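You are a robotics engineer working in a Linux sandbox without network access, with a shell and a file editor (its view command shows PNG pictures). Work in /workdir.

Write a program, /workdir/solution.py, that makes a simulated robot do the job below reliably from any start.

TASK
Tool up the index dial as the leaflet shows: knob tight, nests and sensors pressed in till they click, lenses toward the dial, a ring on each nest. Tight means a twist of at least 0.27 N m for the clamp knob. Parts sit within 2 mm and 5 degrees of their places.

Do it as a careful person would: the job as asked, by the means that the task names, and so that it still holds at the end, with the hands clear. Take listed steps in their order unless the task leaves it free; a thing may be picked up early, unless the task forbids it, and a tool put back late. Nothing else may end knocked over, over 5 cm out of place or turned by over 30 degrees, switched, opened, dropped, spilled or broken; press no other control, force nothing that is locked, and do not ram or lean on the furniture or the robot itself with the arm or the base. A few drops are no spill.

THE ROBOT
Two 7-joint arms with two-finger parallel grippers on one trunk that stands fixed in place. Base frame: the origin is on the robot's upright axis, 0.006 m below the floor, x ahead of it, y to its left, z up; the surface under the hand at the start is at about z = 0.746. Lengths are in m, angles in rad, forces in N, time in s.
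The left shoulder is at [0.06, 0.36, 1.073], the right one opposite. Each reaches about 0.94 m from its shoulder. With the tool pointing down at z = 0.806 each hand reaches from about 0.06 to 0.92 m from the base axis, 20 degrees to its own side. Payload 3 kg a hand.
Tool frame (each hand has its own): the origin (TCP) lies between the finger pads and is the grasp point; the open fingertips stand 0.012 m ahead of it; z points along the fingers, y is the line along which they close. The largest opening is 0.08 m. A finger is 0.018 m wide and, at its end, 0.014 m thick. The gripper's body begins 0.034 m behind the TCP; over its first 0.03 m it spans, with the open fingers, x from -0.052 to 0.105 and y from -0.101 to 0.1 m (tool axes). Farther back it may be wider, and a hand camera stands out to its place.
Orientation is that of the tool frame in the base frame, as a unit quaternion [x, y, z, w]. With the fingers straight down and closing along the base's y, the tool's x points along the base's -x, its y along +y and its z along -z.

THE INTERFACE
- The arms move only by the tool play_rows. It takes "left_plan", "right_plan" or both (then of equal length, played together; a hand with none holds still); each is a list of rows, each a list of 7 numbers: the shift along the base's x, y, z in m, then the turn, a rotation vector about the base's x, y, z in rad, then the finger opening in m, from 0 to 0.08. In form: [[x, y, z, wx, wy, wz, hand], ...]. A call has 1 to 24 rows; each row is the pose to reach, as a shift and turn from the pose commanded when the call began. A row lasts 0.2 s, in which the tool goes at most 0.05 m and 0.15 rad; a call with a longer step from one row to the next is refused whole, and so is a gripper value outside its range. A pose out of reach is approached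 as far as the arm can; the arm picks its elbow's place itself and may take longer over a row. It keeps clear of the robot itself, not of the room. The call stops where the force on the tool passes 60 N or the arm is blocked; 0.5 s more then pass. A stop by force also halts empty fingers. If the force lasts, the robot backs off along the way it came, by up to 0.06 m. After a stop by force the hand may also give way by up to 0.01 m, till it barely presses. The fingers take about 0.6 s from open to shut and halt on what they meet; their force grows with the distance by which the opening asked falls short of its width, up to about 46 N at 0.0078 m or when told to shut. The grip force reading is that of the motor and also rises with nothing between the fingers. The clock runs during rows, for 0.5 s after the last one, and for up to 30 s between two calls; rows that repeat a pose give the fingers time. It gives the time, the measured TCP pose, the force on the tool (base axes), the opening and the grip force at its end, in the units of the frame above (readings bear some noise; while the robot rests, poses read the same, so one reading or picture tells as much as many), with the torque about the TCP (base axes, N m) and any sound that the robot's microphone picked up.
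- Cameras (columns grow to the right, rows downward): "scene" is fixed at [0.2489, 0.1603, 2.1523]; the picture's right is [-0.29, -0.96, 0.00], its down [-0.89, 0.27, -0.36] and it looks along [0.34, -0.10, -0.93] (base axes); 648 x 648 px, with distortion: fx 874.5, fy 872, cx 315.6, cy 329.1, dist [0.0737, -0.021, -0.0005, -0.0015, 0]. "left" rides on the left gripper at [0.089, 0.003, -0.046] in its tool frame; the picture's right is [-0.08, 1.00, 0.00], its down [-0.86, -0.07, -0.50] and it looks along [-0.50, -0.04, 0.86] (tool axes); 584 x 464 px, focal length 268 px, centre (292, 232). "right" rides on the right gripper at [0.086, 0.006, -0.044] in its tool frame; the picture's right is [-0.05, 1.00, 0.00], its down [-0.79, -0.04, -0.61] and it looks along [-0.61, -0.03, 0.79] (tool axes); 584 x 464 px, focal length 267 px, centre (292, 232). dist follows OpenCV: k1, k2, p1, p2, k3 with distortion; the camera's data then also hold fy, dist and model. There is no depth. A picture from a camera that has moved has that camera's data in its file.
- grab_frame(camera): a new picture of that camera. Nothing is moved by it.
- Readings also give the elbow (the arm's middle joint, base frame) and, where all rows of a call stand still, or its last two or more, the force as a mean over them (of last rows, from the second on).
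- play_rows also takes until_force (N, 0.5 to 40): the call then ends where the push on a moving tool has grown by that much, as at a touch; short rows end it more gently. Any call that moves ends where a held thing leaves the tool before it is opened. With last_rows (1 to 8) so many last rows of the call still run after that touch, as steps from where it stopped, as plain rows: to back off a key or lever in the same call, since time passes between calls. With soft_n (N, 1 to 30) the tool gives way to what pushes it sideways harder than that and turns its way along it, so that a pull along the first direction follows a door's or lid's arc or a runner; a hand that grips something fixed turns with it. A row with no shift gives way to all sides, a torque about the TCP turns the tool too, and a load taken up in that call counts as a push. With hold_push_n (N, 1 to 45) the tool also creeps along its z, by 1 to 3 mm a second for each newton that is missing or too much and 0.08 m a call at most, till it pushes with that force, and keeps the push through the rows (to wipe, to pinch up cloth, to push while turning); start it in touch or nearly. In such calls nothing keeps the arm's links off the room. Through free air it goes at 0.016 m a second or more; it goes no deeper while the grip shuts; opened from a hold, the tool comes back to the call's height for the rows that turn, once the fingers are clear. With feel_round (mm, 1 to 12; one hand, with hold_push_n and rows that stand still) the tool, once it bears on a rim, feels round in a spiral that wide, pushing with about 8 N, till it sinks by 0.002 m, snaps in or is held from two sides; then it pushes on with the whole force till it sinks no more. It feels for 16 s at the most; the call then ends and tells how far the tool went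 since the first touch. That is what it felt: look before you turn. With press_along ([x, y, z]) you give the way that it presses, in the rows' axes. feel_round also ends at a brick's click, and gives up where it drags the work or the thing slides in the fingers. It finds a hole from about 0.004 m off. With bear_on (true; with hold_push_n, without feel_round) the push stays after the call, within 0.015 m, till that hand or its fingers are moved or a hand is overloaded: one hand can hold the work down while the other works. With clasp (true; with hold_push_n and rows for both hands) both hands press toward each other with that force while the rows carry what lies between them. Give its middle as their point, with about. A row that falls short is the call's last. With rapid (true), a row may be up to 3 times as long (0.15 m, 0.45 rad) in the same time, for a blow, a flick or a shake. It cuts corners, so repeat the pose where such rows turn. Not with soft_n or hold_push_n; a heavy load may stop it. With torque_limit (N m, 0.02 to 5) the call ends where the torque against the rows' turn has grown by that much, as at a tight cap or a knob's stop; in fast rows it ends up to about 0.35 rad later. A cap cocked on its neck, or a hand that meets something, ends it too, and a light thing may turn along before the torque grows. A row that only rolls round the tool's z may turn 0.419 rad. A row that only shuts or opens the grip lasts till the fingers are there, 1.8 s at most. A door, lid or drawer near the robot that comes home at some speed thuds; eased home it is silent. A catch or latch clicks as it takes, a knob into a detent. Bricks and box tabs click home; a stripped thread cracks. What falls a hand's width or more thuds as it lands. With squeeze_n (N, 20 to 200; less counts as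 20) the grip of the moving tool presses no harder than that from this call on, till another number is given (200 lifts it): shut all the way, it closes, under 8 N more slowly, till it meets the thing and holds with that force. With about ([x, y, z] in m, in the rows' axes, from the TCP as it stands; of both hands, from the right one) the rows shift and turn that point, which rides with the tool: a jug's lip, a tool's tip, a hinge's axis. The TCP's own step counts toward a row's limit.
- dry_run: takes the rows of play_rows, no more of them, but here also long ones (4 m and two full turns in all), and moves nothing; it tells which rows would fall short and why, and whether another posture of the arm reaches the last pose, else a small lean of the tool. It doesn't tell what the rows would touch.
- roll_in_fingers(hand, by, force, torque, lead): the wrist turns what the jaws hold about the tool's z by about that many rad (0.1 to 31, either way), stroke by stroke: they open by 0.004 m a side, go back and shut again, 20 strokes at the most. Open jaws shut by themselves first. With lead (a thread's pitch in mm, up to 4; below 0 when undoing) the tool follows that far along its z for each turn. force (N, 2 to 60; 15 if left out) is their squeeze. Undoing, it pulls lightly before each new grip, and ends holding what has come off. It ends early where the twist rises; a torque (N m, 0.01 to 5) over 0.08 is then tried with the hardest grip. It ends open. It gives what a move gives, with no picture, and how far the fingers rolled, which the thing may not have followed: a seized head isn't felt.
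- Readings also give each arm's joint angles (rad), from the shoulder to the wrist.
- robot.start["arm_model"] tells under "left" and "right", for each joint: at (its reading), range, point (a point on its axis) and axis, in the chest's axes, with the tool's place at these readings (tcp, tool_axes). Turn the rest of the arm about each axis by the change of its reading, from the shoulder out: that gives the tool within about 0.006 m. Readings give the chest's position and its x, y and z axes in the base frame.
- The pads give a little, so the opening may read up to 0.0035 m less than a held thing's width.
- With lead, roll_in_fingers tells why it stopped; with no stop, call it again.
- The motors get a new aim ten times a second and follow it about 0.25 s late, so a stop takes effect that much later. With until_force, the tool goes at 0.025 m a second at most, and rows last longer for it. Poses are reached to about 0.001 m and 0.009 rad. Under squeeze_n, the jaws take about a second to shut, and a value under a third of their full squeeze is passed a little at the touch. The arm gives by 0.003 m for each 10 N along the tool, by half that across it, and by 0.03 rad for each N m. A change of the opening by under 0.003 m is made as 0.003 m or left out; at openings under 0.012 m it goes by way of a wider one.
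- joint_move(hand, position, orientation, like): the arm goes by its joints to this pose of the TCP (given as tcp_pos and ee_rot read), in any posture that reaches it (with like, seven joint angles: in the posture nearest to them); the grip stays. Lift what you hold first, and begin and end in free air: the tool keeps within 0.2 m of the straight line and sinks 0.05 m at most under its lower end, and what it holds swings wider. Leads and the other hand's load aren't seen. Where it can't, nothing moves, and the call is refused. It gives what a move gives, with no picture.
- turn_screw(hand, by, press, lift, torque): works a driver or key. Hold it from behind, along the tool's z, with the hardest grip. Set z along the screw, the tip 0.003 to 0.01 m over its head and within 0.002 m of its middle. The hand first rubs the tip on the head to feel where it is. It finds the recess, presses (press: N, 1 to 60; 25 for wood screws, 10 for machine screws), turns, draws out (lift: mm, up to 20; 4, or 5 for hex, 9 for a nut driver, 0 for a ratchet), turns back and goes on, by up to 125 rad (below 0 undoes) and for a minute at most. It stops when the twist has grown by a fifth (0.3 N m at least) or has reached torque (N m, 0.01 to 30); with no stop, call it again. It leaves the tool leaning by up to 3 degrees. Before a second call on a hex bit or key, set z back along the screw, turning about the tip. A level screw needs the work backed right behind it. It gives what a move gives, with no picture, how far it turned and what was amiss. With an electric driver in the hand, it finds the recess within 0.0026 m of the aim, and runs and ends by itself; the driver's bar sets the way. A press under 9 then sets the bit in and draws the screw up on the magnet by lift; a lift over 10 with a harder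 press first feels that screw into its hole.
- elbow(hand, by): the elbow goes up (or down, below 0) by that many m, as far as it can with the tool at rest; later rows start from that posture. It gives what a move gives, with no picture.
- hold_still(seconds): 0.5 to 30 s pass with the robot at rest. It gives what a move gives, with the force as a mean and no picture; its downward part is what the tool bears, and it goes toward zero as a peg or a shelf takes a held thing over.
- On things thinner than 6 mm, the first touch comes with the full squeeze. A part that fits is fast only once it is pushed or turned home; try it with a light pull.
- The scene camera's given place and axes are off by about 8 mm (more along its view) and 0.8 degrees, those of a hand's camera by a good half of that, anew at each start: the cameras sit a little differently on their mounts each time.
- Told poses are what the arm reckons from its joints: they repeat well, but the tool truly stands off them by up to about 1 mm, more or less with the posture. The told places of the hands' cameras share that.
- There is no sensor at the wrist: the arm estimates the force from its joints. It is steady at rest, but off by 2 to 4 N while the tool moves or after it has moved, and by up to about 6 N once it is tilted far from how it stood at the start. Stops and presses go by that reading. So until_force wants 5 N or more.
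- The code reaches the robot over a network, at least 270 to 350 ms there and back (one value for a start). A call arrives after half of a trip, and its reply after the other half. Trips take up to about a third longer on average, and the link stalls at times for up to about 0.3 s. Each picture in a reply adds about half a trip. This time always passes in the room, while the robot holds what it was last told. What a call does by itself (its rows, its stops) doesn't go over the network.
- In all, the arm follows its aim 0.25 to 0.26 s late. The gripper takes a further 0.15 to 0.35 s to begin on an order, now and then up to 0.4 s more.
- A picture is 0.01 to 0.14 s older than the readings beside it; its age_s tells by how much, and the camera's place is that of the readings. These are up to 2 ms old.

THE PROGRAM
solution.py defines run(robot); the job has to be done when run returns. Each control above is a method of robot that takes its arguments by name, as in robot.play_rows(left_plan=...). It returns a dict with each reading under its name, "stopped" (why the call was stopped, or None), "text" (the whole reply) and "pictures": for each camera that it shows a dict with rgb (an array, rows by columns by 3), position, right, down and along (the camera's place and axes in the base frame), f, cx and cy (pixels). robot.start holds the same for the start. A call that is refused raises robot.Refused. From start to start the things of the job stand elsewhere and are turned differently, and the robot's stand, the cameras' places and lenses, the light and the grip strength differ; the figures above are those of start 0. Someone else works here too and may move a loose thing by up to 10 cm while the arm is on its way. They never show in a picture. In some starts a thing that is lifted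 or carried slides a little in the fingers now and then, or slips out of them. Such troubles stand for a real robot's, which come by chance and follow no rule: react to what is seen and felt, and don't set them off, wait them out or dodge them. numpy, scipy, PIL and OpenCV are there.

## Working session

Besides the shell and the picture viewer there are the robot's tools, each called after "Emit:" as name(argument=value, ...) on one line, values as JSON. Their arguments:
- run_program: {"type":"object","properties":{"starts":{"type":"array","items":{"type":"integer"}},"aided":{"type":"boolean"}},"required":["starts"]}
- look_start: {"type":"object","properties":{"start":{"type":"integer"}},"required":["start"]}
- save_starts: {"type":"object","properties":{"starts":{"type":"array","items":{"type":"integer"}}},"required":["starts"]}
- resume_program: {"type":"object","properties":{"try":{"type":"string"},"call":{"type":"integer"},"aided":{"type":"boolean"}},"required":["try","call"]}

Start 0 reads:
t: 0.0
left_tcp_pos: [0.6222, 0.2062, 1.1155]
left_ee_rot: [0.0, 1.0, 0.0, 0.0]
left_wrist_force: [0.0, 0.0, 0.0]
left_torque: [0.0, 0.0, 0.0]
left_finger_gap: 0.08
left_gripper_force: 0.1
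left_joint angles: [0.192, 0.077, 0.077, 1.857, -0.007, 1.208, 0.272]
left_elbow: [0.1628, 0.3331, 1.382]
right_tcp_pos: [0.6239, -0.2546, 1.0925]
right_ee_rot: [-0.001, 1.0, 0.0, -0.001]
right_wrist_force: [0.0, 0.0, 0.0]
right_torque: [0.0, 0.0, 0.0]
right_finger_gap: 0.08
right_gripper_force: 0.1
right_joint angles: [0.099, 0.063, 0.086, 1.936, -0.005, 1.145, 0.187]
right_elbow: [0.1611, -0.3431, 1.383]
chest position: [-0.0001, 0.0, 1.0728]
chest axes: [[1.0, 0.0, 0.0], [0.0, 1.0, 0.0], [0.0, 0.0, 1.0]]
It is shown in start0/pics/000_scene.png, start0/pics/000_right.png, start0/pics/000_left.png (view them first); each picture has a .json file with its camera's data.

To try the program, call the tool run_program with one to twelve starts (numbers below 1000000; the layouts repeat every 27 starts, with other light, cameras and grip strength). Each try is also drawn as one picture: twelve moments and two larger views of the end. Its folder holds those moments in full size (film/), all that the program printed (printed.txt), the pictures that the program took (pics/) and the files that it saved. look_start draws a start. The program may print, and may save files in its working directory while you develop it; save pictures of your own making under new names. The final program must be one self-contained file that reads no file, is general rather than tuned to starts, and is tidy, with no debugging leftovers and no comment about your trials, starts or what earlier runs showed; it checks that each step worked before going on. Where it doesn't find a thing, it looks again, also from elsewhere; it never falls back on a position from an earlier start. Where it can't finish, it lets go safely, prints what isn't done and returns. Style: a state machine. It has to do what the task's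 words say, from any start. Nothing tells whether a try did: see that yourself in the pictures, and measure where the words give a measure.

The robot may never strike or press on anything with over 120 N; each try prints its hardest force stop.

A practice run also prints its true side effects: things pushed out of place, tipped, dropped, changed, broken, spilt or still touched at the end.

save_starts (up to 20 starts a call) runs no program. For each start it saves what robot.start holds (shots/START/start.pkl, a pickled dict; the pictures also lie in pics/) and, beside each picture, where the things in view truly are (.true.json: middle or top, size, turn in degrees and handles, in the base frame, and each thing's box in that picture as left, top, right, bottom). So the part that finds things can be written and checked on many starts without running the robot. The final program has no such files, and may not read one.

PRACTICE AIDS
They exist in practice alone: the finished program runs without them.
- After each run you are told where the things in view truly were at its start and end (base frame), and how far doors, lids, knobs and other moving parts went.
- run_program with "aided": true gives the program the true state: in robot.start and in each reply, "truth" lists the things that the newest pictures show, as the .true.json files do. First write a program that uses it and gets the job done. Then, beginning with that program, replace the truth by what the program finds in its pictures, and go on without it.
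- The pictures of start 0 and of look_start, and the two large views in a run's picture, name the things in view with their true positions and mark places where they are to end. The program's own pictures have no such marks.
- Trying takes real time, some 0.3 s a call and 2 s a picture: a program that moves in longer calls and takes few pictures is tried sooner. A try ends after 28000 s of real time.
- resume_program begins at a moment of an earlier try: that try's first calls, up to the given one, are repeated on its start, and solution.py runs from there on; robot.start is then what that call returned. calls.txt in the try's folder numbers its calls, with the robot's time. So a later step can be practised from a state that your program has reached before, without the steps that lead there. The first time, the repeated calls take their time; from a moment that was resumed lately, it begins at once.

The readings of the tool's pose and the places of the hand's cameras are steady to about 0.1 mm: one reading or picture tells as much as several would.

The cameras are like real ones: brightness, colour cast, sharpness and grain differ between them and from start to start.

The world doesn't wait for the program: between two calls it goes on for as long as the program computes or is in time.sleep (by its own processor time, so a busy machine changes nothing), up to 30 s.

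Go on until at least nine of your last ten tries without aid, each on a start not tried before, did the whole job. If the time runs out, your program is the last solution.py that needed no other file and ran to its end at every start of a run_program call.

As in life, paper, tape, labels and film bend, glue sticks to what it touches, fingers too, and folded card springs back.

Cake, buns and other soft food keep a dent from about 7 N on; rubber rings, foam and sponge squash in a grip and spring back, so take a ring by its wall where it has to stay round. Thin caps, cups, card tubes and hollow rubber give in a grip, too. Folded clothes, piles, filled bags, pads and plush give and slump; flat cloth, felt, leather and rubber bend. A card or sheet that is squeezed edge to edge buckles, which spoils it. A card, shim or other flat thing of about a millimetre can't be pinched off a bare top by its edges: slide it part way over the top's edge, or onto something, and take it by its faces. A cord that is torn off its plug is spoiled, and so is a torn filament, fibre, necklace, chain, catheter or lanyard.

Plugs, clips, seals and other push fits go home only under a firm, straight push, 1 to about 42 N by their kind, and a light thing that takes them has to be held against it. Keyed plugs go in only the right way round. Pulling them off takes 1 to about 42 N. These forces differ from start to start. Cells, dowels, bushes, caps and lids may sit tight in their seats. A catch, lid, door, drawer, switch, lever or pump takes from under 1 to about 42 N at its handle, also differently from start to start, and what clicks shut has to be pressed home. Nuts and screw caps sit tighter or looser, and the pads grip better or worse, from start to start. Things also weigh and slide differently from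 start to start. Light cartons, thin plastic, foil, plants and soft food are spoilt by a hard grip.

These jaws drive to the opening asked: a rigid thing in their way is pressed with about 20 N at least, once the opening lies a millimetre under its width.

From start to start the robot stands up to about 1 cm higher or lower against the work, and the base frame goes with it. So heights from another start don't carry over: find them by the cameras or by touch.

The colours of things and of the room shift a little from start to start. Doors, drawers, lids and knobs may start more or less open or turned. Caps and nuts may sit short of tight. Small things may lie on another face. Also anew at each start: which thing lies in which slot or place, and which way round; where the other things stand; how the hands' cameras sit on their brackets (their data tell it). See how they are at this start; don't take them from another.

```bash
cd /workdir; ls -laR . | head -50; cat start0/pics/*.json; nproc; free -g; python3 -c "import cv2, scipy, numpy; print(cv2.__version__, scipy.__version__, numpy.__version__)"; pip list 2>/dev/null
```

```text
.:
total 16
drwxr-xr-x  4 agent agent 4096 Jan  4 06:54 .
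drwxr-xr-x 22 root  root  4096 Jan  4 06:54 ..
drwxr-xr-x  2 agent agent 4096 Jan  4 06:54 pics
drwxr-xr-x  3 agent agent 4096 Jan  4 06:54 start0

./pics:
total 8
drwxr-xr-x 2 agent agent 4096 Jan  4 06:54 .
drwxr-xr-x 4 agent agent 4096 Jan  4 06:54 ..

./start0:
total 12
drwxr-xr-x 3 agent agent 4096 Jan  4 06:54 .
drwxr-xr-x 4 agent agent 4096 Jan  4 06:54 ..
drwxr-xr-x 2 agent agent 4096 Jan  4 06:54 pics

./start0/pics:
total 1360
drwxr-xr-x 2 agent agent   4096 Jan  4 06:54 .
drwxr-xr-x 3 agent agent   4096 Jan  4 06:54 ..
-rw-r--r-- 1 agent agent    193 Jan  1  1970 000_left.json
-rw-r--r-- 1 agent agent 330673 Jan  1  1970 000_left.png
-rw-r--r-- 1 agent agent    196 Jan  1  1970 000_right.json
-rw-r--r-- 1 agent agent 402295 Jan  1  1970 000_right.png
-rw-r--r-- 1 agent agent    277 Jan  1  1970 000_scene.json
-rw-r--r-- 1 agent agent 634862 Jan  1  1970 000_scene.png
{"position": [0.533, 0.21, 1.1612], "right": [0.079, 0.9969, 0.0036], "down": [0.8616, -0.07, 0.5028], "along": [0.5014, -0.0367, -0.8644], "f": 268.2, "cx": 292.0, "cy": 232.0, "age_s": 0.051}{"position": [0.539, -0.2482, 1.1363], "right": [0.0434, 0.999, 0.0029], "down": [0.792, -0.0362, 0.6095], "along": [0.609, -0.0241, -0.7927], "f": 266.8, "cx": 292.0, "cy": 232.0, "age_s": 0.051}{"position": [0.2489, 0.1603, 2.1523], "right": [-0.2905, -0.9569, 0.0], "down": [-0.8937, 0.2713, -0.3574], "along": [0.3419, -0.1038, -0.934], "f": 874.5, "cx": 315.6, "cy": 329.1, "fy": 872.0, "dist": [0.0737, -0.021, -0.0005, -0.0015, 0], "model": "radial", "age_s": 0.095}2
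               total        used        free      shared  buff/cache   available
Mem:               3           0           3           0           0           3
Swap:              0           0           0
4.12.0 1.16.1 2.3.5
```

View /workdir/start0/pics/000_scene.png

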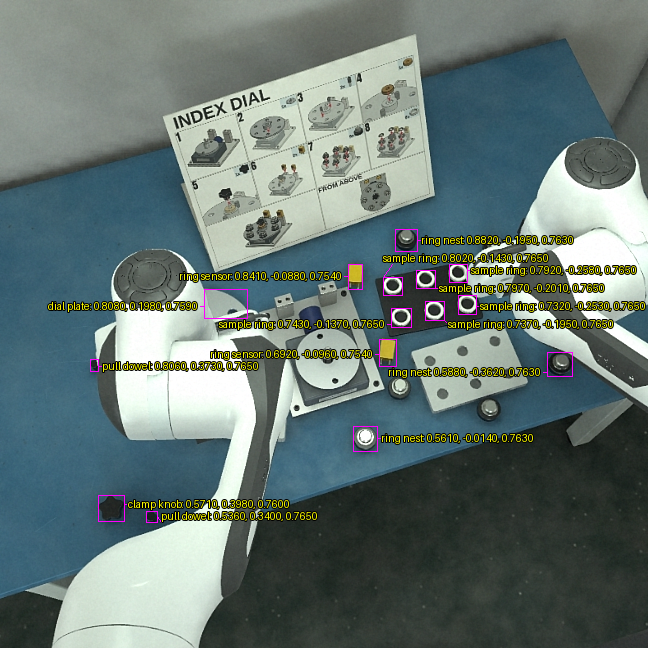

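View /workdir/start0/pics/000_right.png

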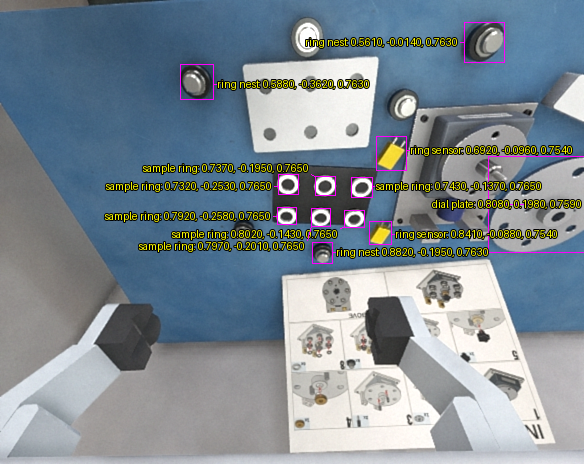

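View /workdir/start0/pics/000_left.png

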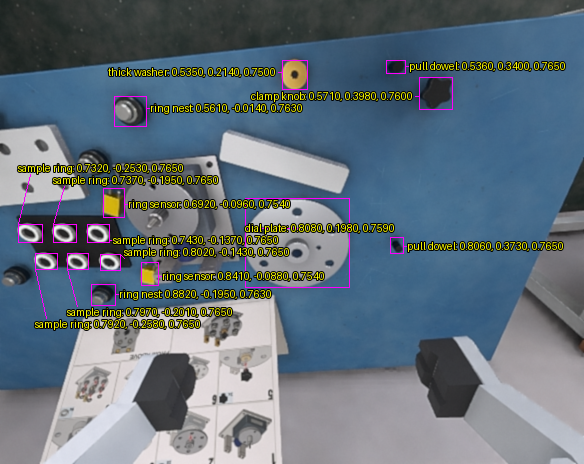

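Emit:
save_starts(starts=[0,1,2,3,4,5,6,7,8,9,10,11,12,13,14,15,16,17,18,19])

```text
shots/0: start.pkl, pics/000_scene.true.json, pics/000_right.true.json, pics/000_left.true.json
shots/1: start.pkl, pics/000_scene.true.json, pics/000_right.true.json, pics/000_left.true.json
shots/2: start.pkl, pics/000_scene.true.json, pics/000_right.true.json, pics/000_left.true.json
shots/3: start.pkl, pics/000_scene.true.json, pics/000_right.true.json, pics/000_left.true.json
shots/4: start.pkl, pics/000_scene.true.json, pics/000_right.true.json, pics/000_left.true.json
shots/5: start.pkl, pics/000_scene.true.json, pics/000_right.true.json, pics/000_left.true.json
shots/6: start.pkl, pics/000_scene.true.json, pics/000_right.true.json, pics/000_left.true.json
shots/7: start.pkl, pics/000_scene.true.json, pics/000_right.true.json, pics/000_left.true.json
shots/8: start.pkl, pics/000_scene.true.json, pics/000_right.true.json, pics/000_left.true.json
shots/9: start.pkl, pics/000_scene.true.json, pics/000_right.true.json, pics/000_left.true.json
shots/10: start.pkl, pics/000_scene.true.json, pics/000_right.true.json, pics/000_left.true.json
shots/11: start.pkl, pics/000_scene.true.json, pics/000_right.true.json, pics/000_left.true.json
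shots/12: start.pkl, pics/000_scene.true.json, pics/000_right.true.json, pics/000_left.true.json
shots/13: start.pkl, pics/000_scene.true.json, pics/000_right.true.json, pics/000_left.true.json
shots/14: start.pkl, pics/000_scene.true.json, pics/000_right.true.json, pics/000_left.true.json
shots/15: start.pkl, pics/000_scene.true.json, pics/000_right.true.json, pics/000_left.true.json
shots/16: start.pkl, pics/000_scene.true.json, pics/000_right.true.json, pics/000_left.true.json
shots/17: start.pkl, pics/000_scene.true.json, pics/000_right.true.json, pics/000_left.true.json
shots/18: start.pkl, pics/000_scene.true.json, pics/000_right.true.json, pics/000_left.true.json
shots/19: start.pkl, pics/000_scene.true.json, pics/000_right.true.json, pics/000_left.true.json
```

```bash
cd /workdir; ls -R shots | head -40; cat shots/0/pics/*scene.true.json
```

```text
shots:
0
1
10
11
12
13
14
15
16
17
18
19
2
3
4
5
6
7
8
9

shots/0:
pics
start.pkl

shots/0/pics:
000_left.json
000_left.png
000_left.true.json
000_right.json
000_right.png
000_right.true.json
000_scene.json
000_scene.png
000_scene.true.json

shots/1:
pics
start.pkl
{"time_s": 0.0, "things": [{"name": "dial plate", "centre": [0.808, 0.198, 0.759], "size": [0.19, 0.19, 0.026], "yaw": -4.0, "tilt": 0, "foot_top_z": [0.746, 0.772], "box": [204, 289, 247, 318]}, {"name": "pull dowel", "centre": [0.536, 0.34, 0.765], "size": [0.014, 0.014, 0.038], "yaw": 19.0, "tilt": 0, "foot_top_z": [0.746, 0.784], "box": [146, 511, 157, 522]}, {"name": "pull dowel", "centre": [0.806, 0.373, 0.765], "size": [0.014, 0.014, 0.038], "yaw": -74.0, "tilt": 0, "foot_top_z": [0.746, 0.784], "box": [90, 359, 98, 371]}, {"name": "thick washer", "centre": [0.535, 0.214, 0.75], "size": [0.034, 0.034, 0.009], "yaw": 172.0, "tilt": 0, "foot_top_z":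 [0.746, 0.755]}, {"name": "sample ring", "centre": [0.743, -0.137, 0.765], "size": [0.032, 0.032, 0.007], "yaw": -110.0, "tilt": 0, "foot_top_z": [0.762, 0.769], "box": [391, 308, 411, 327]}, {"name": "sample ring", "centre": [0.802, -0.143, 0.765], "size": [0.032, 0.032, 0.007], "yaw": -9.0, "tilt": 0, "foot_top_z": [0.762, 0.769], "box": [383, 277, 402, 295]}, {"name": "sample ring", "centre": [0.737, -0.195, 0.765], "size": [0.032, 0.032, 0.007], "yaw": 175.0, "tilt": 0, "foot_top_z": [0.762, 0.769], "box": [425, 301, 444, 320]}, {"name": "sample ring", "centre": [0.797, -0.201, 0.765], "size": [0.032, 0.032, 0.007], "yaw": -82.0, "tilt": 0, "foot_top_z": [0.762, 0.769], "box": [416, 270, 435, 288]}, {"name": "sample ring", "centre": [0.732, -0.253, 0.765], "size": [0.032, 0.032, 0.007], "yaw": -100.0, "tilt": 0, "foot_top_z": [0.762, 0.769], "box": [458, 295, 476, 314]}, {"name": "sample ring", "centre": [0.792, -0.258, 0.765], "size": [0.032, 0.032, 0.007], "yaw": -27.0, "tilt": 0, "foot_top_z": [0.762, 0.769], "box": [449, 264, 467, 282]}, {"name": "ring sensor", "centre": [0.692, -0.096, 0.754], "size": [0.024, 0.016, 0.044], "yaw": 64.0, "tilt": 90, "foot_top_z": [0.746, 0.762], "box": [379, 339, 396, 366]}, {"name": "ring sensor", "centre": [0.841, -0.088, 0.754], "size": [0.024, 0.016, 0.044], "yaw": 69.0, "tilt": 90, "foot_top_z": [0.746, 0.762], "box": [348, 264, 362, 289]}, {"name": "clamp knob", "centre": [0.571, 0.398, 0.76], "size": [0.037, 0.038, 0.029], "yaw": -9.0, "tilt": 0, "foot_top_z": [0.746, 0.775], "box": [98, 495, 124, 521]}, {"name": "ring nest", "centre": [0.588, -0.362, 0.763], "size": [0.038, 0.038, 0.034], "yaw": -170.0, "tilt": 0, "foot_top_z": [0.746, 0.78], "box": [547, 352, 572, 376]}, {"name": "ring nest", "centre": [0.882, -0.195, 0.763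], "size": [0.038, 0.038, 0.034], "yaw": 142.0, "tilt": 0, "foot_top_z": [0.746, 0.78], "box": [395, 229, 417, 251]}, {"name": "ring nest", "centre": [0.561, -0.014, 0.763], "size": [0.038, 0.038, 0.034], "yaw": -48.0, "tilt": 0, "foot_top_z": [0.746, 0.78], "box": [353, 426, 377, 451]}]}
```

```bash
cd /workdir; cat > tools_truth.py <<'E'
import json,sys,glob
def truth(s):
    out=[]
    for c in ['scene','left','right']:
        d=json.load(open(f'shots/{s}/pics/000_{c}.true.json'))
        for t in d['things']:
            k=(t['name'],tuple(t.get('centre',t.get('top',[]))))
            if k not in [(o['name'],tuple(o.get('centre',o.get('top',[])))) for o in out]: out.append(t)
    return out
if __name__=='__main__':
    for s in sys.argv[1:]:
        print('--',s)
        for t in truth(s):
            print({k:v for k,v in t.items() if k!='box'})
E
python3 tools_truth.py 1 2 3; python3 -c "
import pickle
d=pickle.load(open('shots/0/start.pkl','rb'))
for k,v in d.items():
    if k=='pictures':
        for c,p in v.items(): print(c,{a:(b if a!='rgb' else b.shape) for a,b in p.items()})
    else: print(k,v)
"
python3 -c "
from PIL import Image
for g in range(0,20,6):
    im=Image.new('RGB',(648*3,648*2))
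    for i in range(6):
        if g+i<20: im.paste(Image.open(f'shots/{g+i}/pics/000_scene.png'),(648*(i%3),648*(i//3)))
    im.save(f'pics/ov{g}.png')
"
```

```text
-- 1
{'name': 'dial plate', 'centre': [0.759, 0.204, 0.752], 'size': [0.19, 0.19, 0.026], 'yaw': 177.0, 'tilt': 0, 'foot_top_z': [0.739, 0.765]}
{'name': 'pull dowel', 'centre': [0.502, 0.026, 0.758], 'size': [0.014, 0.014, 0.038], 'yaw': -87.0, 'tilt': 0, 'foot_top_z': [0.739, 0.777]}
{'name': 'pull dowel', 'centre': [0.512, -0.045, 0.758], 'size': [0.014, 0.014, 0.038], 'yaw': 86.0, 'tilt': 0, 'foot_top_z': [0.739, 0.777]}
{'name': 'thick washer', 'centre': [0.622, 0.169, 0.744], 'size': [0.034, 0.034, 0.009], 'yaw': 113.0, 'tilt': 0, 'foot_top_z': [0.739, 0.748]}
{'name': 'sample ring', 'centre': [0.715, -0.175, 0.759], 'size': [0.032, 0.032, 0.007], 'yaw': -47.0, 'tilt': 0, 'foot_top_z': [0.755, 0.762]}
{'name': 'sample ring', 'centre': [0.774, -0.178, 0.759], 'size': [0.032, 0.032, 0.007], 'yaw': -151.0, 'tilt': 0, 'foot_top_z': [0.755, 0.762]}
{'name': 'sample ring', 'centre': [0.711, -0.233, 0.759], 'size': [0.032, 0.032, 0.007], 'yaw': -48.0, 'tilt': 0, 'foot_top_z': [0.755, 0.762]}
{'name': 'sample ring', 'centre': [0.771, -0.236, 0.759], 'size': [0.032, 0.032, 0.007], 'yaw': -9.0, 'tilt': 0, 'foot_top_z': [0.755, 0.762]}
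{'name': 'sample ring', 'centre': [0.707, -0.291, 0.759], 'size': [0.032, 0.032, 0.007], 'yaw': 107.0, 'tilt': 0, 'foot_top_z': [0.755, 0.762]}
{'name': 'sample ring', 'centre': [0.767, -0.294, 0.759], 'size': [0.032, 0.032, 0.007], 'yaw': -93.0, 'tilt': 0, 'foot_top_z': [0.755, 0.762]}
{'name': 'ring sensor', 'centre': [0.563, -0.045, 0.751], 'size': [0.024, 0.016, 0.044], 'yaw': 166.0, 'tilt': 90, 'foot_top_z': [0.739, 0.763]}
{'name': 'ring sensor', 'centre': [0.488, 0.299, 0.747], 'size': [0.024, 0.016, 0.044], 'yaw': -140.0, 'tilt': 90, 'foot_top_z': [0.739, 0.755]}
{'name': 'clamp knob', 'centre': [0.76, 0.353, 0.754], 'size': [0.037, 0.038, 0.029], 'yaw': 129.0, 'tilt': 0, 'foot_top_z': [0.739, 0.768]}
{'name': 'ring nest', 'centre': [0.558, 0.005, 0.756], 'size': [0.038, 0.038, 0.034], 'yaw': 73.0, 'tilt': 0, 'foot_top_z': [0.739, 0.774]}
{'name': 'ring nest', 'centre': [0.876, -0.039, 0.756], 'size': [0.038, 0.038, 0.034], 'yaw': 113.0, 'tilt': 0, 'foot_top_z': [0.739, 0.774]}
{'name': 'ring nest', 'centre': [0.788, -0.374, 0.756], 'size': [0.038, 0.038, 0.034], 'yaw': 116.0, 'tilt': 0, 'foot_top_z': [0.739, 0.774]}
-- 2
{'name': 'dial plate', 'centre': [0.754, 0.044, 0.748], 'size': [0.19, 0.19, 0.026], 'yaw': -104.0, 'tilt': 0, 'foot_top_z': [0.735, 0.761]}
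{'name': 'pull dowel', 'centre': [0.893, 0.202, 0.754], 'size': [0.014, 0.014, 0.038], 'yaw': 121.0, 'tilt': 0, 'foot_top_z': [0.735, 0.773]}
{'name': 'pull dowel', 'centre': [0.666, 0.202, 0.754], 'size': [0.014, 0.014, 0.038], 'yaw': 166.0, 'tilt': 0, 'foot_top_z': [0.735, 0.773]}
{'name': 'thick washer', 'centre': [0.586, 0.315, 0.739], 'size': [0.034, 0.034, 0.009], 'yaw': 34.0, 'tilt': 0, 'foot_top_z': [0.735, 0.744]}
{'name': 'sample ring', 'centre': [0.694, -0.316, 0.754], 'size': [0.032, 0.032, 0.007], 'yaw': 154.0, 'tilt': 0, 'foot_top_z': [0.751, 0.758]}
{'name': 'sample ring', 'centre': [0.746, -0.285, 0.754], 'size': [0.032, 0.032, 0.007], 'yaw': -16.0, 'tilt': 0, 'foot_top_z': [0.751, 0.758]}
{'name': 'sample ring', 'centre': [0.725, -0.366, 0.754], 'size': [0.032, 0.032, 0.007], 'yaw': -50.0, 'tilt': 0, 'foot_top_z': [0.751, 0.758]}
{'name': 'sample ring', 'centre': [0.776, -0.334, 0.754], 'size': [0.032, 0.032, 0.007], 'yaw': 109.0, 'tilt': 0, 'foot_top_z': [0.751, 0.758]}
{'name': 'sample ring', 'centre': [0.755, -0.415, 0.754], 'size': [0.032, 0.032, 0.007], 'yaw': -59.0, 'tilt': 0, 'foot_top_z': [0.751, 0.758]}
{'name': 'sample ring', 'centre': [0.806, -0.384, 0.754], 'size': [0.032, 0.032, 0.007], 'yaw': -138.0, 'tilt': 0, 'foot_top_z': [0.751, 0.758]}
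{'name': 'ring sensor', 'centre': [0.553, -0.212, 0.743], 'size': [0.024, 0.016, 0.044], 'yaw': 95.0, 'tilt': 90, 'foot_top_z': [0.735, 0.751]}
{'name': 'ring sensor', 'centre': [0.815, 0.252, 0.743], 'size': [0.024, 0.016, 0.044], 'yaw': -127.0, 'tilt': 90, 'foot_top_z': [0.735, 0.751]}
{'name': 'clamp knob', 'centre': [0.513, 0.071, 0.749], 'size': [0.037, 0.038, 0.029], 'yaw': -99.0, 'tilt': 0, 'foot_top_z': [0.735, 0.764]}
{'name': 'ring nest', 'centre': [0.68, -0.231, 0.753], 'size': [0.038, 0.038, 0.034], 'yaw': -103.0, 'tilt': 33, 'foot_top_z': [0.724, 0.782]}
{'name': 'ring nest', 'centre': [0.822, -0.215, 0.752], 'size': [0.038, 0.038, 0.034], 'yaw': 71.0, 'tilt': 0, 'foot_top_z': [0.735, 0.769]}
{'name': 'ring nest', 'centre': [0.549, -0.068, 0.752], 'size': [0.038, 0.038, 0.034], 'yaw': 141.0, 'tilt': 0, 'foot_top_z': [0.735, 0.769]}
-- 3
{'name': 'dial plate', 'centre': [0.769, 0.297, 0.748], 'size': [0.19, 0.19, 0.026], 'yaw': -80.0, 'tilt': 0, 'foot_top_z': [0.735, 0.761]}
{'name': 'pull dowel', 'centre': [0.88, 0.436, 0.754], 'size': [0.014, 0.014, 0.038], 'yaw': 118.0, 'tilt': 0, 'foot_top_z': [0.735, 0.773]}
{'name': 'pull dowel', 'centre': [0.642, 0.228, 0.754], 'size': [0.014, 0.014, 0.038], 'yaw': 36.0, 'tilt': 0, 'foot_top_z': [0.735, 0.773]}
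{'name': 'thick washer', 'centre': [0.541, 0.119, 0.74], 'size': [0.034, 0.034, 0.009], 'yaw': -136.0, 'tilt': 0, 'foot_top_z': [0.735, 0.744]}
{'name': 'sample ring', 'centre': [0.762, -0.121, 0.755], 'size': [0.032, 0.032, 0.007], 'yaw': 13.0, 'tilt': 0, 'foot_top_z': [0.751, 0.758]}
{'name': 'sample ring', 'centre': [0.816, -0.146, 0.755], 'size': [0.032, 0.032, 0.007], 'yaw': -115.0, 'tilt': 0, 'foot_top_z': [0.751, 0.758]}
{'name': 'sample ring', 'centre': [0.738, -0.174, 0.755], 'size': [0.032, 0.032, 0.007], 'yaw': -145.0, 'tilt': 0, 'foot_top_z': [0.751, 0.758]}
{'name': 'sample ring', 'centre': [0.792, -0.199, 0.755], 'size': [0.032, 0.032, 0.007], 'yaw': -26.0, 'tilt': 0, 'foot_top_z': [0.751, 0.758]}
{'name': 'sample ring', 'centre': [0.713, -0.226, 0.755], 'size': [0.032, 0.032, 0.007], 'yaw': 141.0, 'tilt': 0, 'foot_top_z': [0.751, 0.758]}
{'name': 'sample ring', 'centre': [0.768, -0.251, 0.755], 'size': [0.032, 0.032, 0.007], 'yaw': -115.0, 'tilt': 0, 'foot_top_z': [0.751, 0.758]}
{'name': 'ring sensor', 'centre': [0.865, 0.141, 0.743], 'size': [0.024, 0.016, 0.044], 'yaw': -7.0, 'tilt': 90, 'foot_top_z': [0.735, 0.751]}
{'name': 'ring sensor', 'centre': [0.644, -0.024, 0.753], 'size': [0.024, 0.016, 0.044], 'yaw': 83.0, 'tilt': 90, 'foot_top_z': [0.745, 0.761]}
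{'name': 'clamp knob', 'centre': [0.505, 0.187, 0.75], 'size': [0.037, 0.038, 0.029], 'yaw': -41.0, 'tilt': 0, 'foot_top_z': [0.735, 0.764]}
{'name': 'ring nest', 'centre': [0.701, -0.338, 0.753], 'size': [0.038, 0.038, 0.034], 'yaw': -22.0, 'tilt': 0, 'foot_top_z': [0.735, 0.77]}
{'name': 'ring nest', 'centre': [0.706, -0.052, 0.753], 'size': [0.038, 0.038, 0.034], 'yaw': 173.0, 'tilt': 0, 'foot_top_z': [0.735, 0.77]}
{'name': 'ring nest', 'centre': [0.863, 0.051, 0.753], 'size': [0.038, 0.038, 0.034], 'yaw': 22.0, 'tilt': 0, 'foot_top_z': [0.735, 0.77]}
stopped None
text t: 0.0
left_tcp_pos: [0.6222, 0.2062, 1.1155]
left_ee_rot: [0.0, 1.0, 0.0, 0.0]
left_wrist_force: [0.0, 0.0, 0.0]
left_torque: [0.0, 0.0, 0.0]
left_finger_gap: 0.08
left_gripper_force: 0.1
left_joint angles: [0.192, 0.077, 0.077, 1.857, -0.007, 1.208, 0.272]
left_elbow: [0.1628, 0.3331, 1.382]
right_tcp_pos: [0.6239, -0.2546, 1.0925]
right_ee_rot: [-0.001, 1.0, 0.0, -0.001]
right_wrist_force: [0.0, 0.0, 0.0]
right_torque: [0.0, 0.0, 0.0]
right_finger_gap: 0.08
right_gripper_force: 0.1
right_joint angles: [0.099, 0.063, 0.086, 1.936, -0.005, 1.145, 0.187]
right_elbow: [0.1611, -0.3431, 1.383]
chest position: [-0.0001, 0.0, 1.0728]
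chest axes: [[1.0, 0.0, 0.0], [0.0, 1.0, 0.0], [0.0, 0.0, 1.0]]
t 0.0
left_tcp_pos [0.6222, 0.2062, 1.1155]
left_ee_rot [0.0, 1.0, 0.0, 0.0]
left_wrist_force [0.0, 0.0, 0.0]
left_torque [0.0, 0.0, 0.0]
left_finger_gap 0.08
left_gripper_force 0.1
left_joint angles [0.192, 0.077, 0.077, 1.857, -0.007, 1.208, 0.272]
left_elbow [0.1628, 0.3331, 1.382]
right_tcp_pos [0.6239, -0.2546, 1.0925]
right_ee_rot [-0.001, 1.0, 0.0, -0.001]
right_wrist_force [0.0, 0.0, 0.0]
right_torque [0.0, 0.0, 0.0]
right_finger_gap 0.08
right_gripper_force 0.1
right_joint angles [0.099, 0.063, 0.086, 1.936, -0.005, 1.145, 0.187]
right_elbow [0.1611, -0.3431, 1.383]
chest position [-0.0001, 0.0, 1.0728]
chest axes [[1.0, 0.0, 0.0], [0.0, 1.0, 0.0], [0.0, 0.0, 1.0]]
scene {'position': array([0.2489, 0.1603, 2.1523]), 'right': array([-0.2905, -0.9569,  0.    ]), 'down': array([-0.8937,  0.2713, -0.3574]), 'along': array([ 0.3419, -0.1038, -0.934 ]), 'f': 874.5, 'cx': 315.6, 'cy': 329.1, 'fy': 872.0, 'dist': array([ 0.0737, -0.021 , -0.0005, -0.0015,  0.    ]), 'model': 'radial', 'age_s': 0.095, 'rgb': (648, 648, 3)}
right {'position': array([ 0.539 , -0.2482,  1.1363]), 'right': array([0.0434, 0.999 , 0.0029]), 'down': array([ 0.792 , -0.0362,  0.6095]), 'along': array([ 0.609 , -0.0241, -0.7927]), 'f': 266.8, 'cx': 292.0, 'cy': 232.0, 'age_s': 0.051, 'rgb': (464, 584, 3)}
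left {'position': array([0.533 , 0.21  , 1.1612]), 'right': array([0.079 , 0.9969, 0.0036]), 'down': array([ 0.8616, -0.07  ,  0.5028]), 'along': array([ 0.5014, -0.0367, -0.8644]), 'f': 268.2, 'cx': 292.0, 'cy': 232.0, 'age_s': 0.051, 'rgb': (464, 584, 3)}
arm_model {'left': {'at': [0.19216, 0.07714, 0.07767, 1.85686, -0.00628, 1.20724, 0.27245], 'range': [[-2.86234, 2.86234], [-1.72788, 1.72788], [-2.86234, 2.86234], [0.10472, 3.03687], [-2.86234, 2.86234], [-0.57596, 3.12414], [-3.64774, 2.07694]], 'point': [[0.06, 0.36, 0.0], [0.06, 0.36, 0.0], [0.0839, 0.3554, 0.3151], [0.1632, 0.3334, 0.3087], [0.5373, 0.2297, 0.2495], [0.5373, 0.2297, 0.2495], [0.6221, 0.206, 0.1426]], 'axis': [[0.0, 0.0, -1.0], [0.191, 0.9816, 0.0], [-0.0756, 0.0147, -0.997], [0.2663, 0.9639, -0.006], [-0.9005, 0.251, 0.355], [0.2685, 0.9633, -0.0001], [-0.0006, 0.0003, 1.0]], 'slides': [False, False, False, False, False, False, False], 'tcp': [0.6222, 0.206, 0.0426], 'tool_axes': [[-1.0, -0.0006, -0.0006], [-0.0006, 1.0, -0.0003], [0.0006, -0.0003, -1.0]]}, 'right': {'at': [0.10018, 0.06283, 0.08622, 1.93505, -0.00593, 1.14511, 0.1871], 'range': [[-2.86234, 2.86234], [-1.72788, 1.72788], [-2.86234, 2.86234], [0.10472, 3.03687], [-2.86234, 2.86234], [-0.57596, 3.12414], [-3.64774, 2.07694]], 'point': [[0.06, -0.36, 0.0], [0.06, -0.36, 0.0], [0.0797, -0.358, 0.3154], [0.1606, -0.3427, 0.3102], [0.5376, -0.2713, 0.2263], [0.5376, -0.2713, 0.2263], [0.624, -0.2548, 0.1192]], 'axis': [[0.0, 0.0, 1.0], [-0.1, 0.995, 0.0], [0.0625, 0.0063, 0.998], [-0.1851, 0.9827, 0.0054], [0.8941, 0.1707, -0.414], [-0.1875, 0.9823, 0.0], [-0.0011, -0.0002, -1.0]], 'slides': [False, False, False, False, False, False, False], 'tcp': [0.6238, -0.2548, 0.0192], 'tool_axes': [[-1.0, -0.0015, 0.0011], [-0.0015, 1.0, -0.0002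], [-0.0011, -0.0002, -1.0]]}}
```

View /workdir/pics/ov0.png

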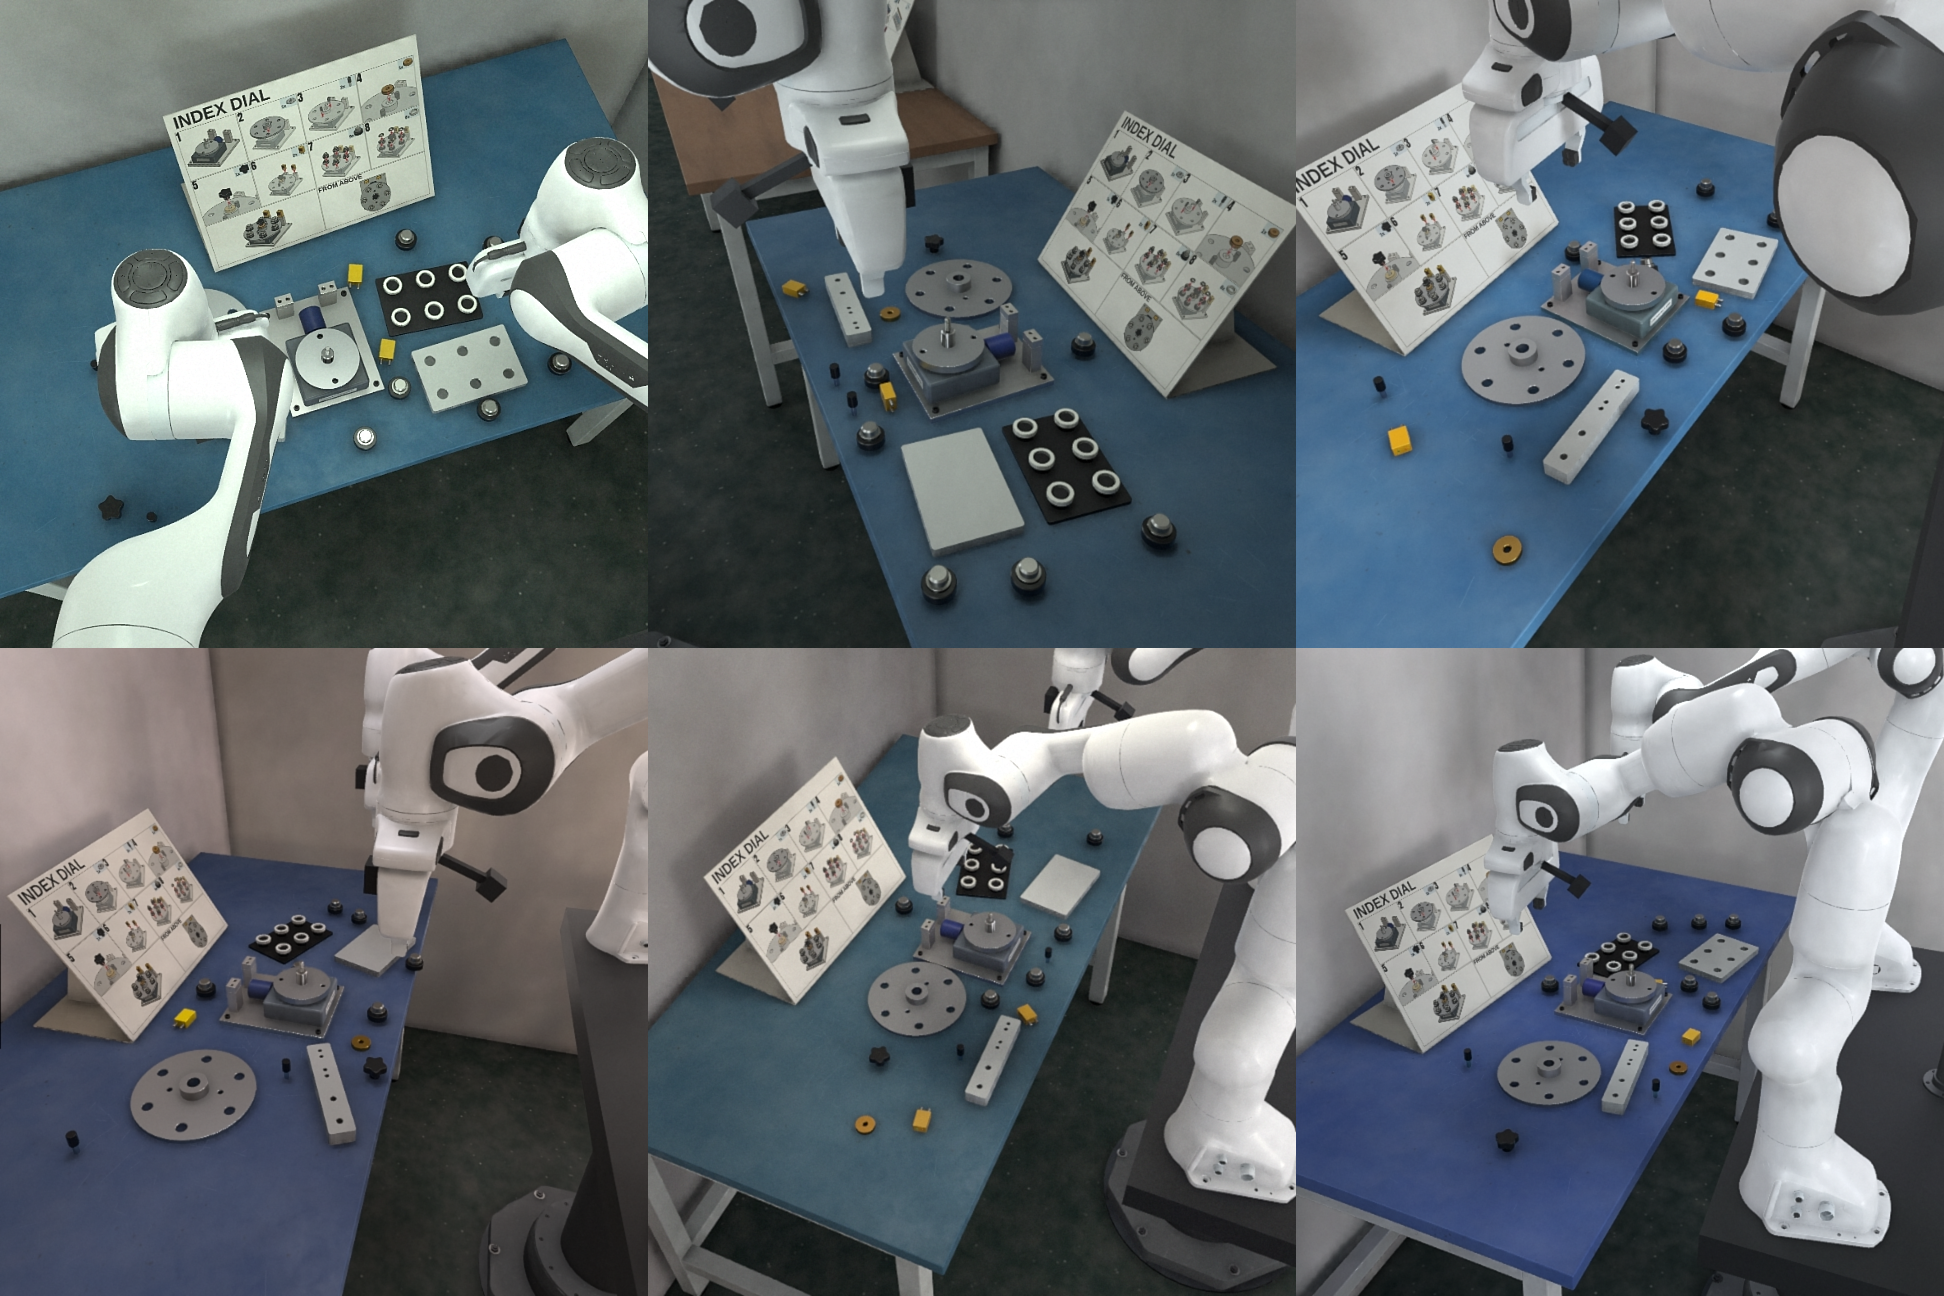

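View /workdir/pics/ov6.png

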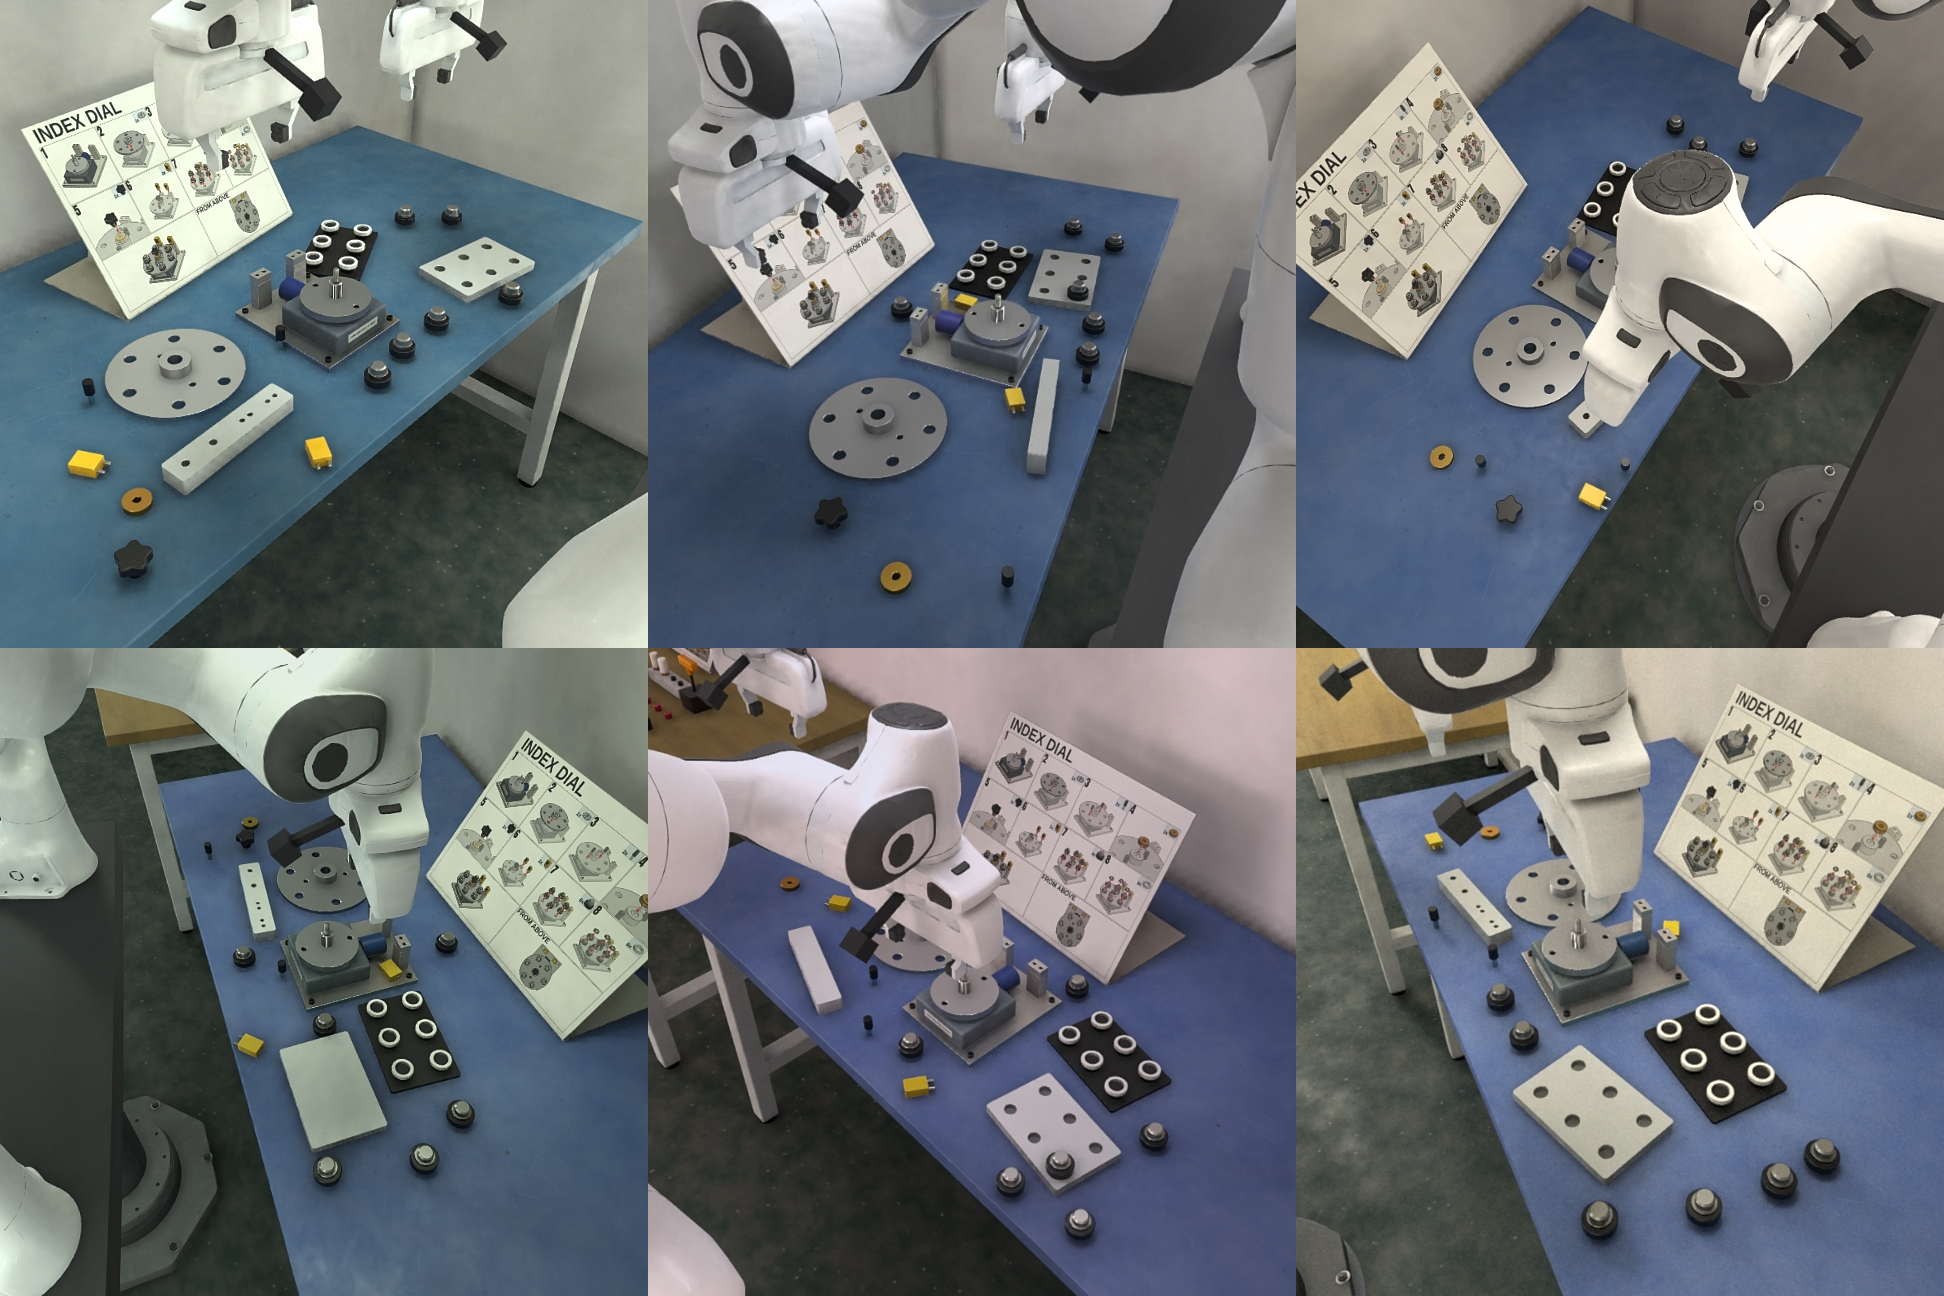

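Emit:
save_starts(starts=[20,21,22,23,24,25,26,27,28,29,30,31,32,33,34,35,36,37,38,39])

```text
shots/20: start.pkl, pics/000_scene.true.json, pics/000_right.true.json, pics/000_left.true.json
shots/21: start.pkl, pics/000_scene.true.json, pics/000_right.true.json, pics/000_left.true.json
shots/22: start.pkl, pics/000_scene.true.json, pics/000_right.true.json, pics/000_left.true.json
shots/23: start.pkl, pics/000_scene.true.json, pics/000_right.true.json, pics/000_left.true.json
shots/24: start.pkl, pics/000_scene.true.json, pics/000_right.true.json, pics/000_left.true.json
shots/25: start.pkl, pics/000_scene.true.json, pics/000_right.true.json, pics/000_left.true.json
shots/26: start.pkl, pics/000_scene.true.json, pics/000_right.true.json, pics/000_left.true.json
shots/27: start.pkl, pics/000_scene.true.json, pics/000_right.true.json, pics/000_left.true.json
shots/28: start.pkl, pics/000_scene.true.json, pics/000_right.true.json, pics/000_left.true.json
shots/29: start.pkl, pics/000_scene.true.json, pics/000_right.true.json, pics/000_left.true.json
shots/30: start.pkl, pics/000_scene.true.json, pics/000_right.true.json, pics/000_left.true.json
shots/31: start.pkl, pics/000_scene.true.json, pics/000_right.true.json, pics/000_left.true.json
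shots/32: start.pkl, pics/000_scene.true.json, pics/000_right.true.json, pics/000_left.true.json
shots/33: start.pkl, pics/000_scene.true.json, pics/000_right.true.json, pics/000_left.true.json
shots/34: start.pkl, pics/000_scene.true.json, pics/000_right.true.json, pics/000_left.true.json
shots/35: start.pkl, pics/000_scene.true.json, pics/000_right.true.json, pics/000_left.true.json
shots/36: start.pkl, pics/000_scene.true.json, pics/000_right.true.json, pics/000_left.true.json
shots/37: start.pkl, pics/000_scene.true.json, pics/000_right.true.json, pics/000_left.true.json
shots/38: start.pkl, pics/000_scene.true.json, pics/000_right.true.json, pics/000_left.true.json
shots/39: start.pkl, pics/000_scene.true.json, pics/000_right.true.json, pics/000_left.true.json
```

Emit:
look_start(start=2)

```text
t: 0.0
left_tcp_pos: [0.6656, 0.0469, 1.0861]
left_ee_rot: [0.0, 1.0, 0.0, 0.0]
left_wrist_force: [0.0, 0.0, 0.0]
left_torque: [0.0, 0.0, 0.0]
left_finger_gap: 0.08
left_gripper_force: 0.1
left_joint angles: [0.368, 0.417, 0.136, 1.459, -0.058, 1.269, 0.51]
left_elbow: [0.245, 0.277, 1.3291]
right_tcp_pos: [0.4136, -0.3147, 1.1143]
right_ee_rot: [-0.001, 1.0, -0.001, -0.001]
right_wrist_force: [0.0, 0.0, 0.0]
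right_torque: [0.0, 0.0, 0.0]
right_finger_gap: 0.08
right_gripper_force: 0.1
right_joint angles: [0.03, -0.634, 0.084, 2.553, 0.052, 1.222, 0.079]
right_elbow: [-0.061, -0.3571, 1.3759]
chest position: [0.0, -0.0001, 1.0732]
chest axes: [[1.0, -0.0002, 0.0], [0.0002, 1.0, 0.0], [0.0, 0.0, 1.0]]
pictures: runs/003_start2/pics/000_scene.png, runs/003_start2/pics/000_right.png, runs/003_start2/pics/000_left.png
```

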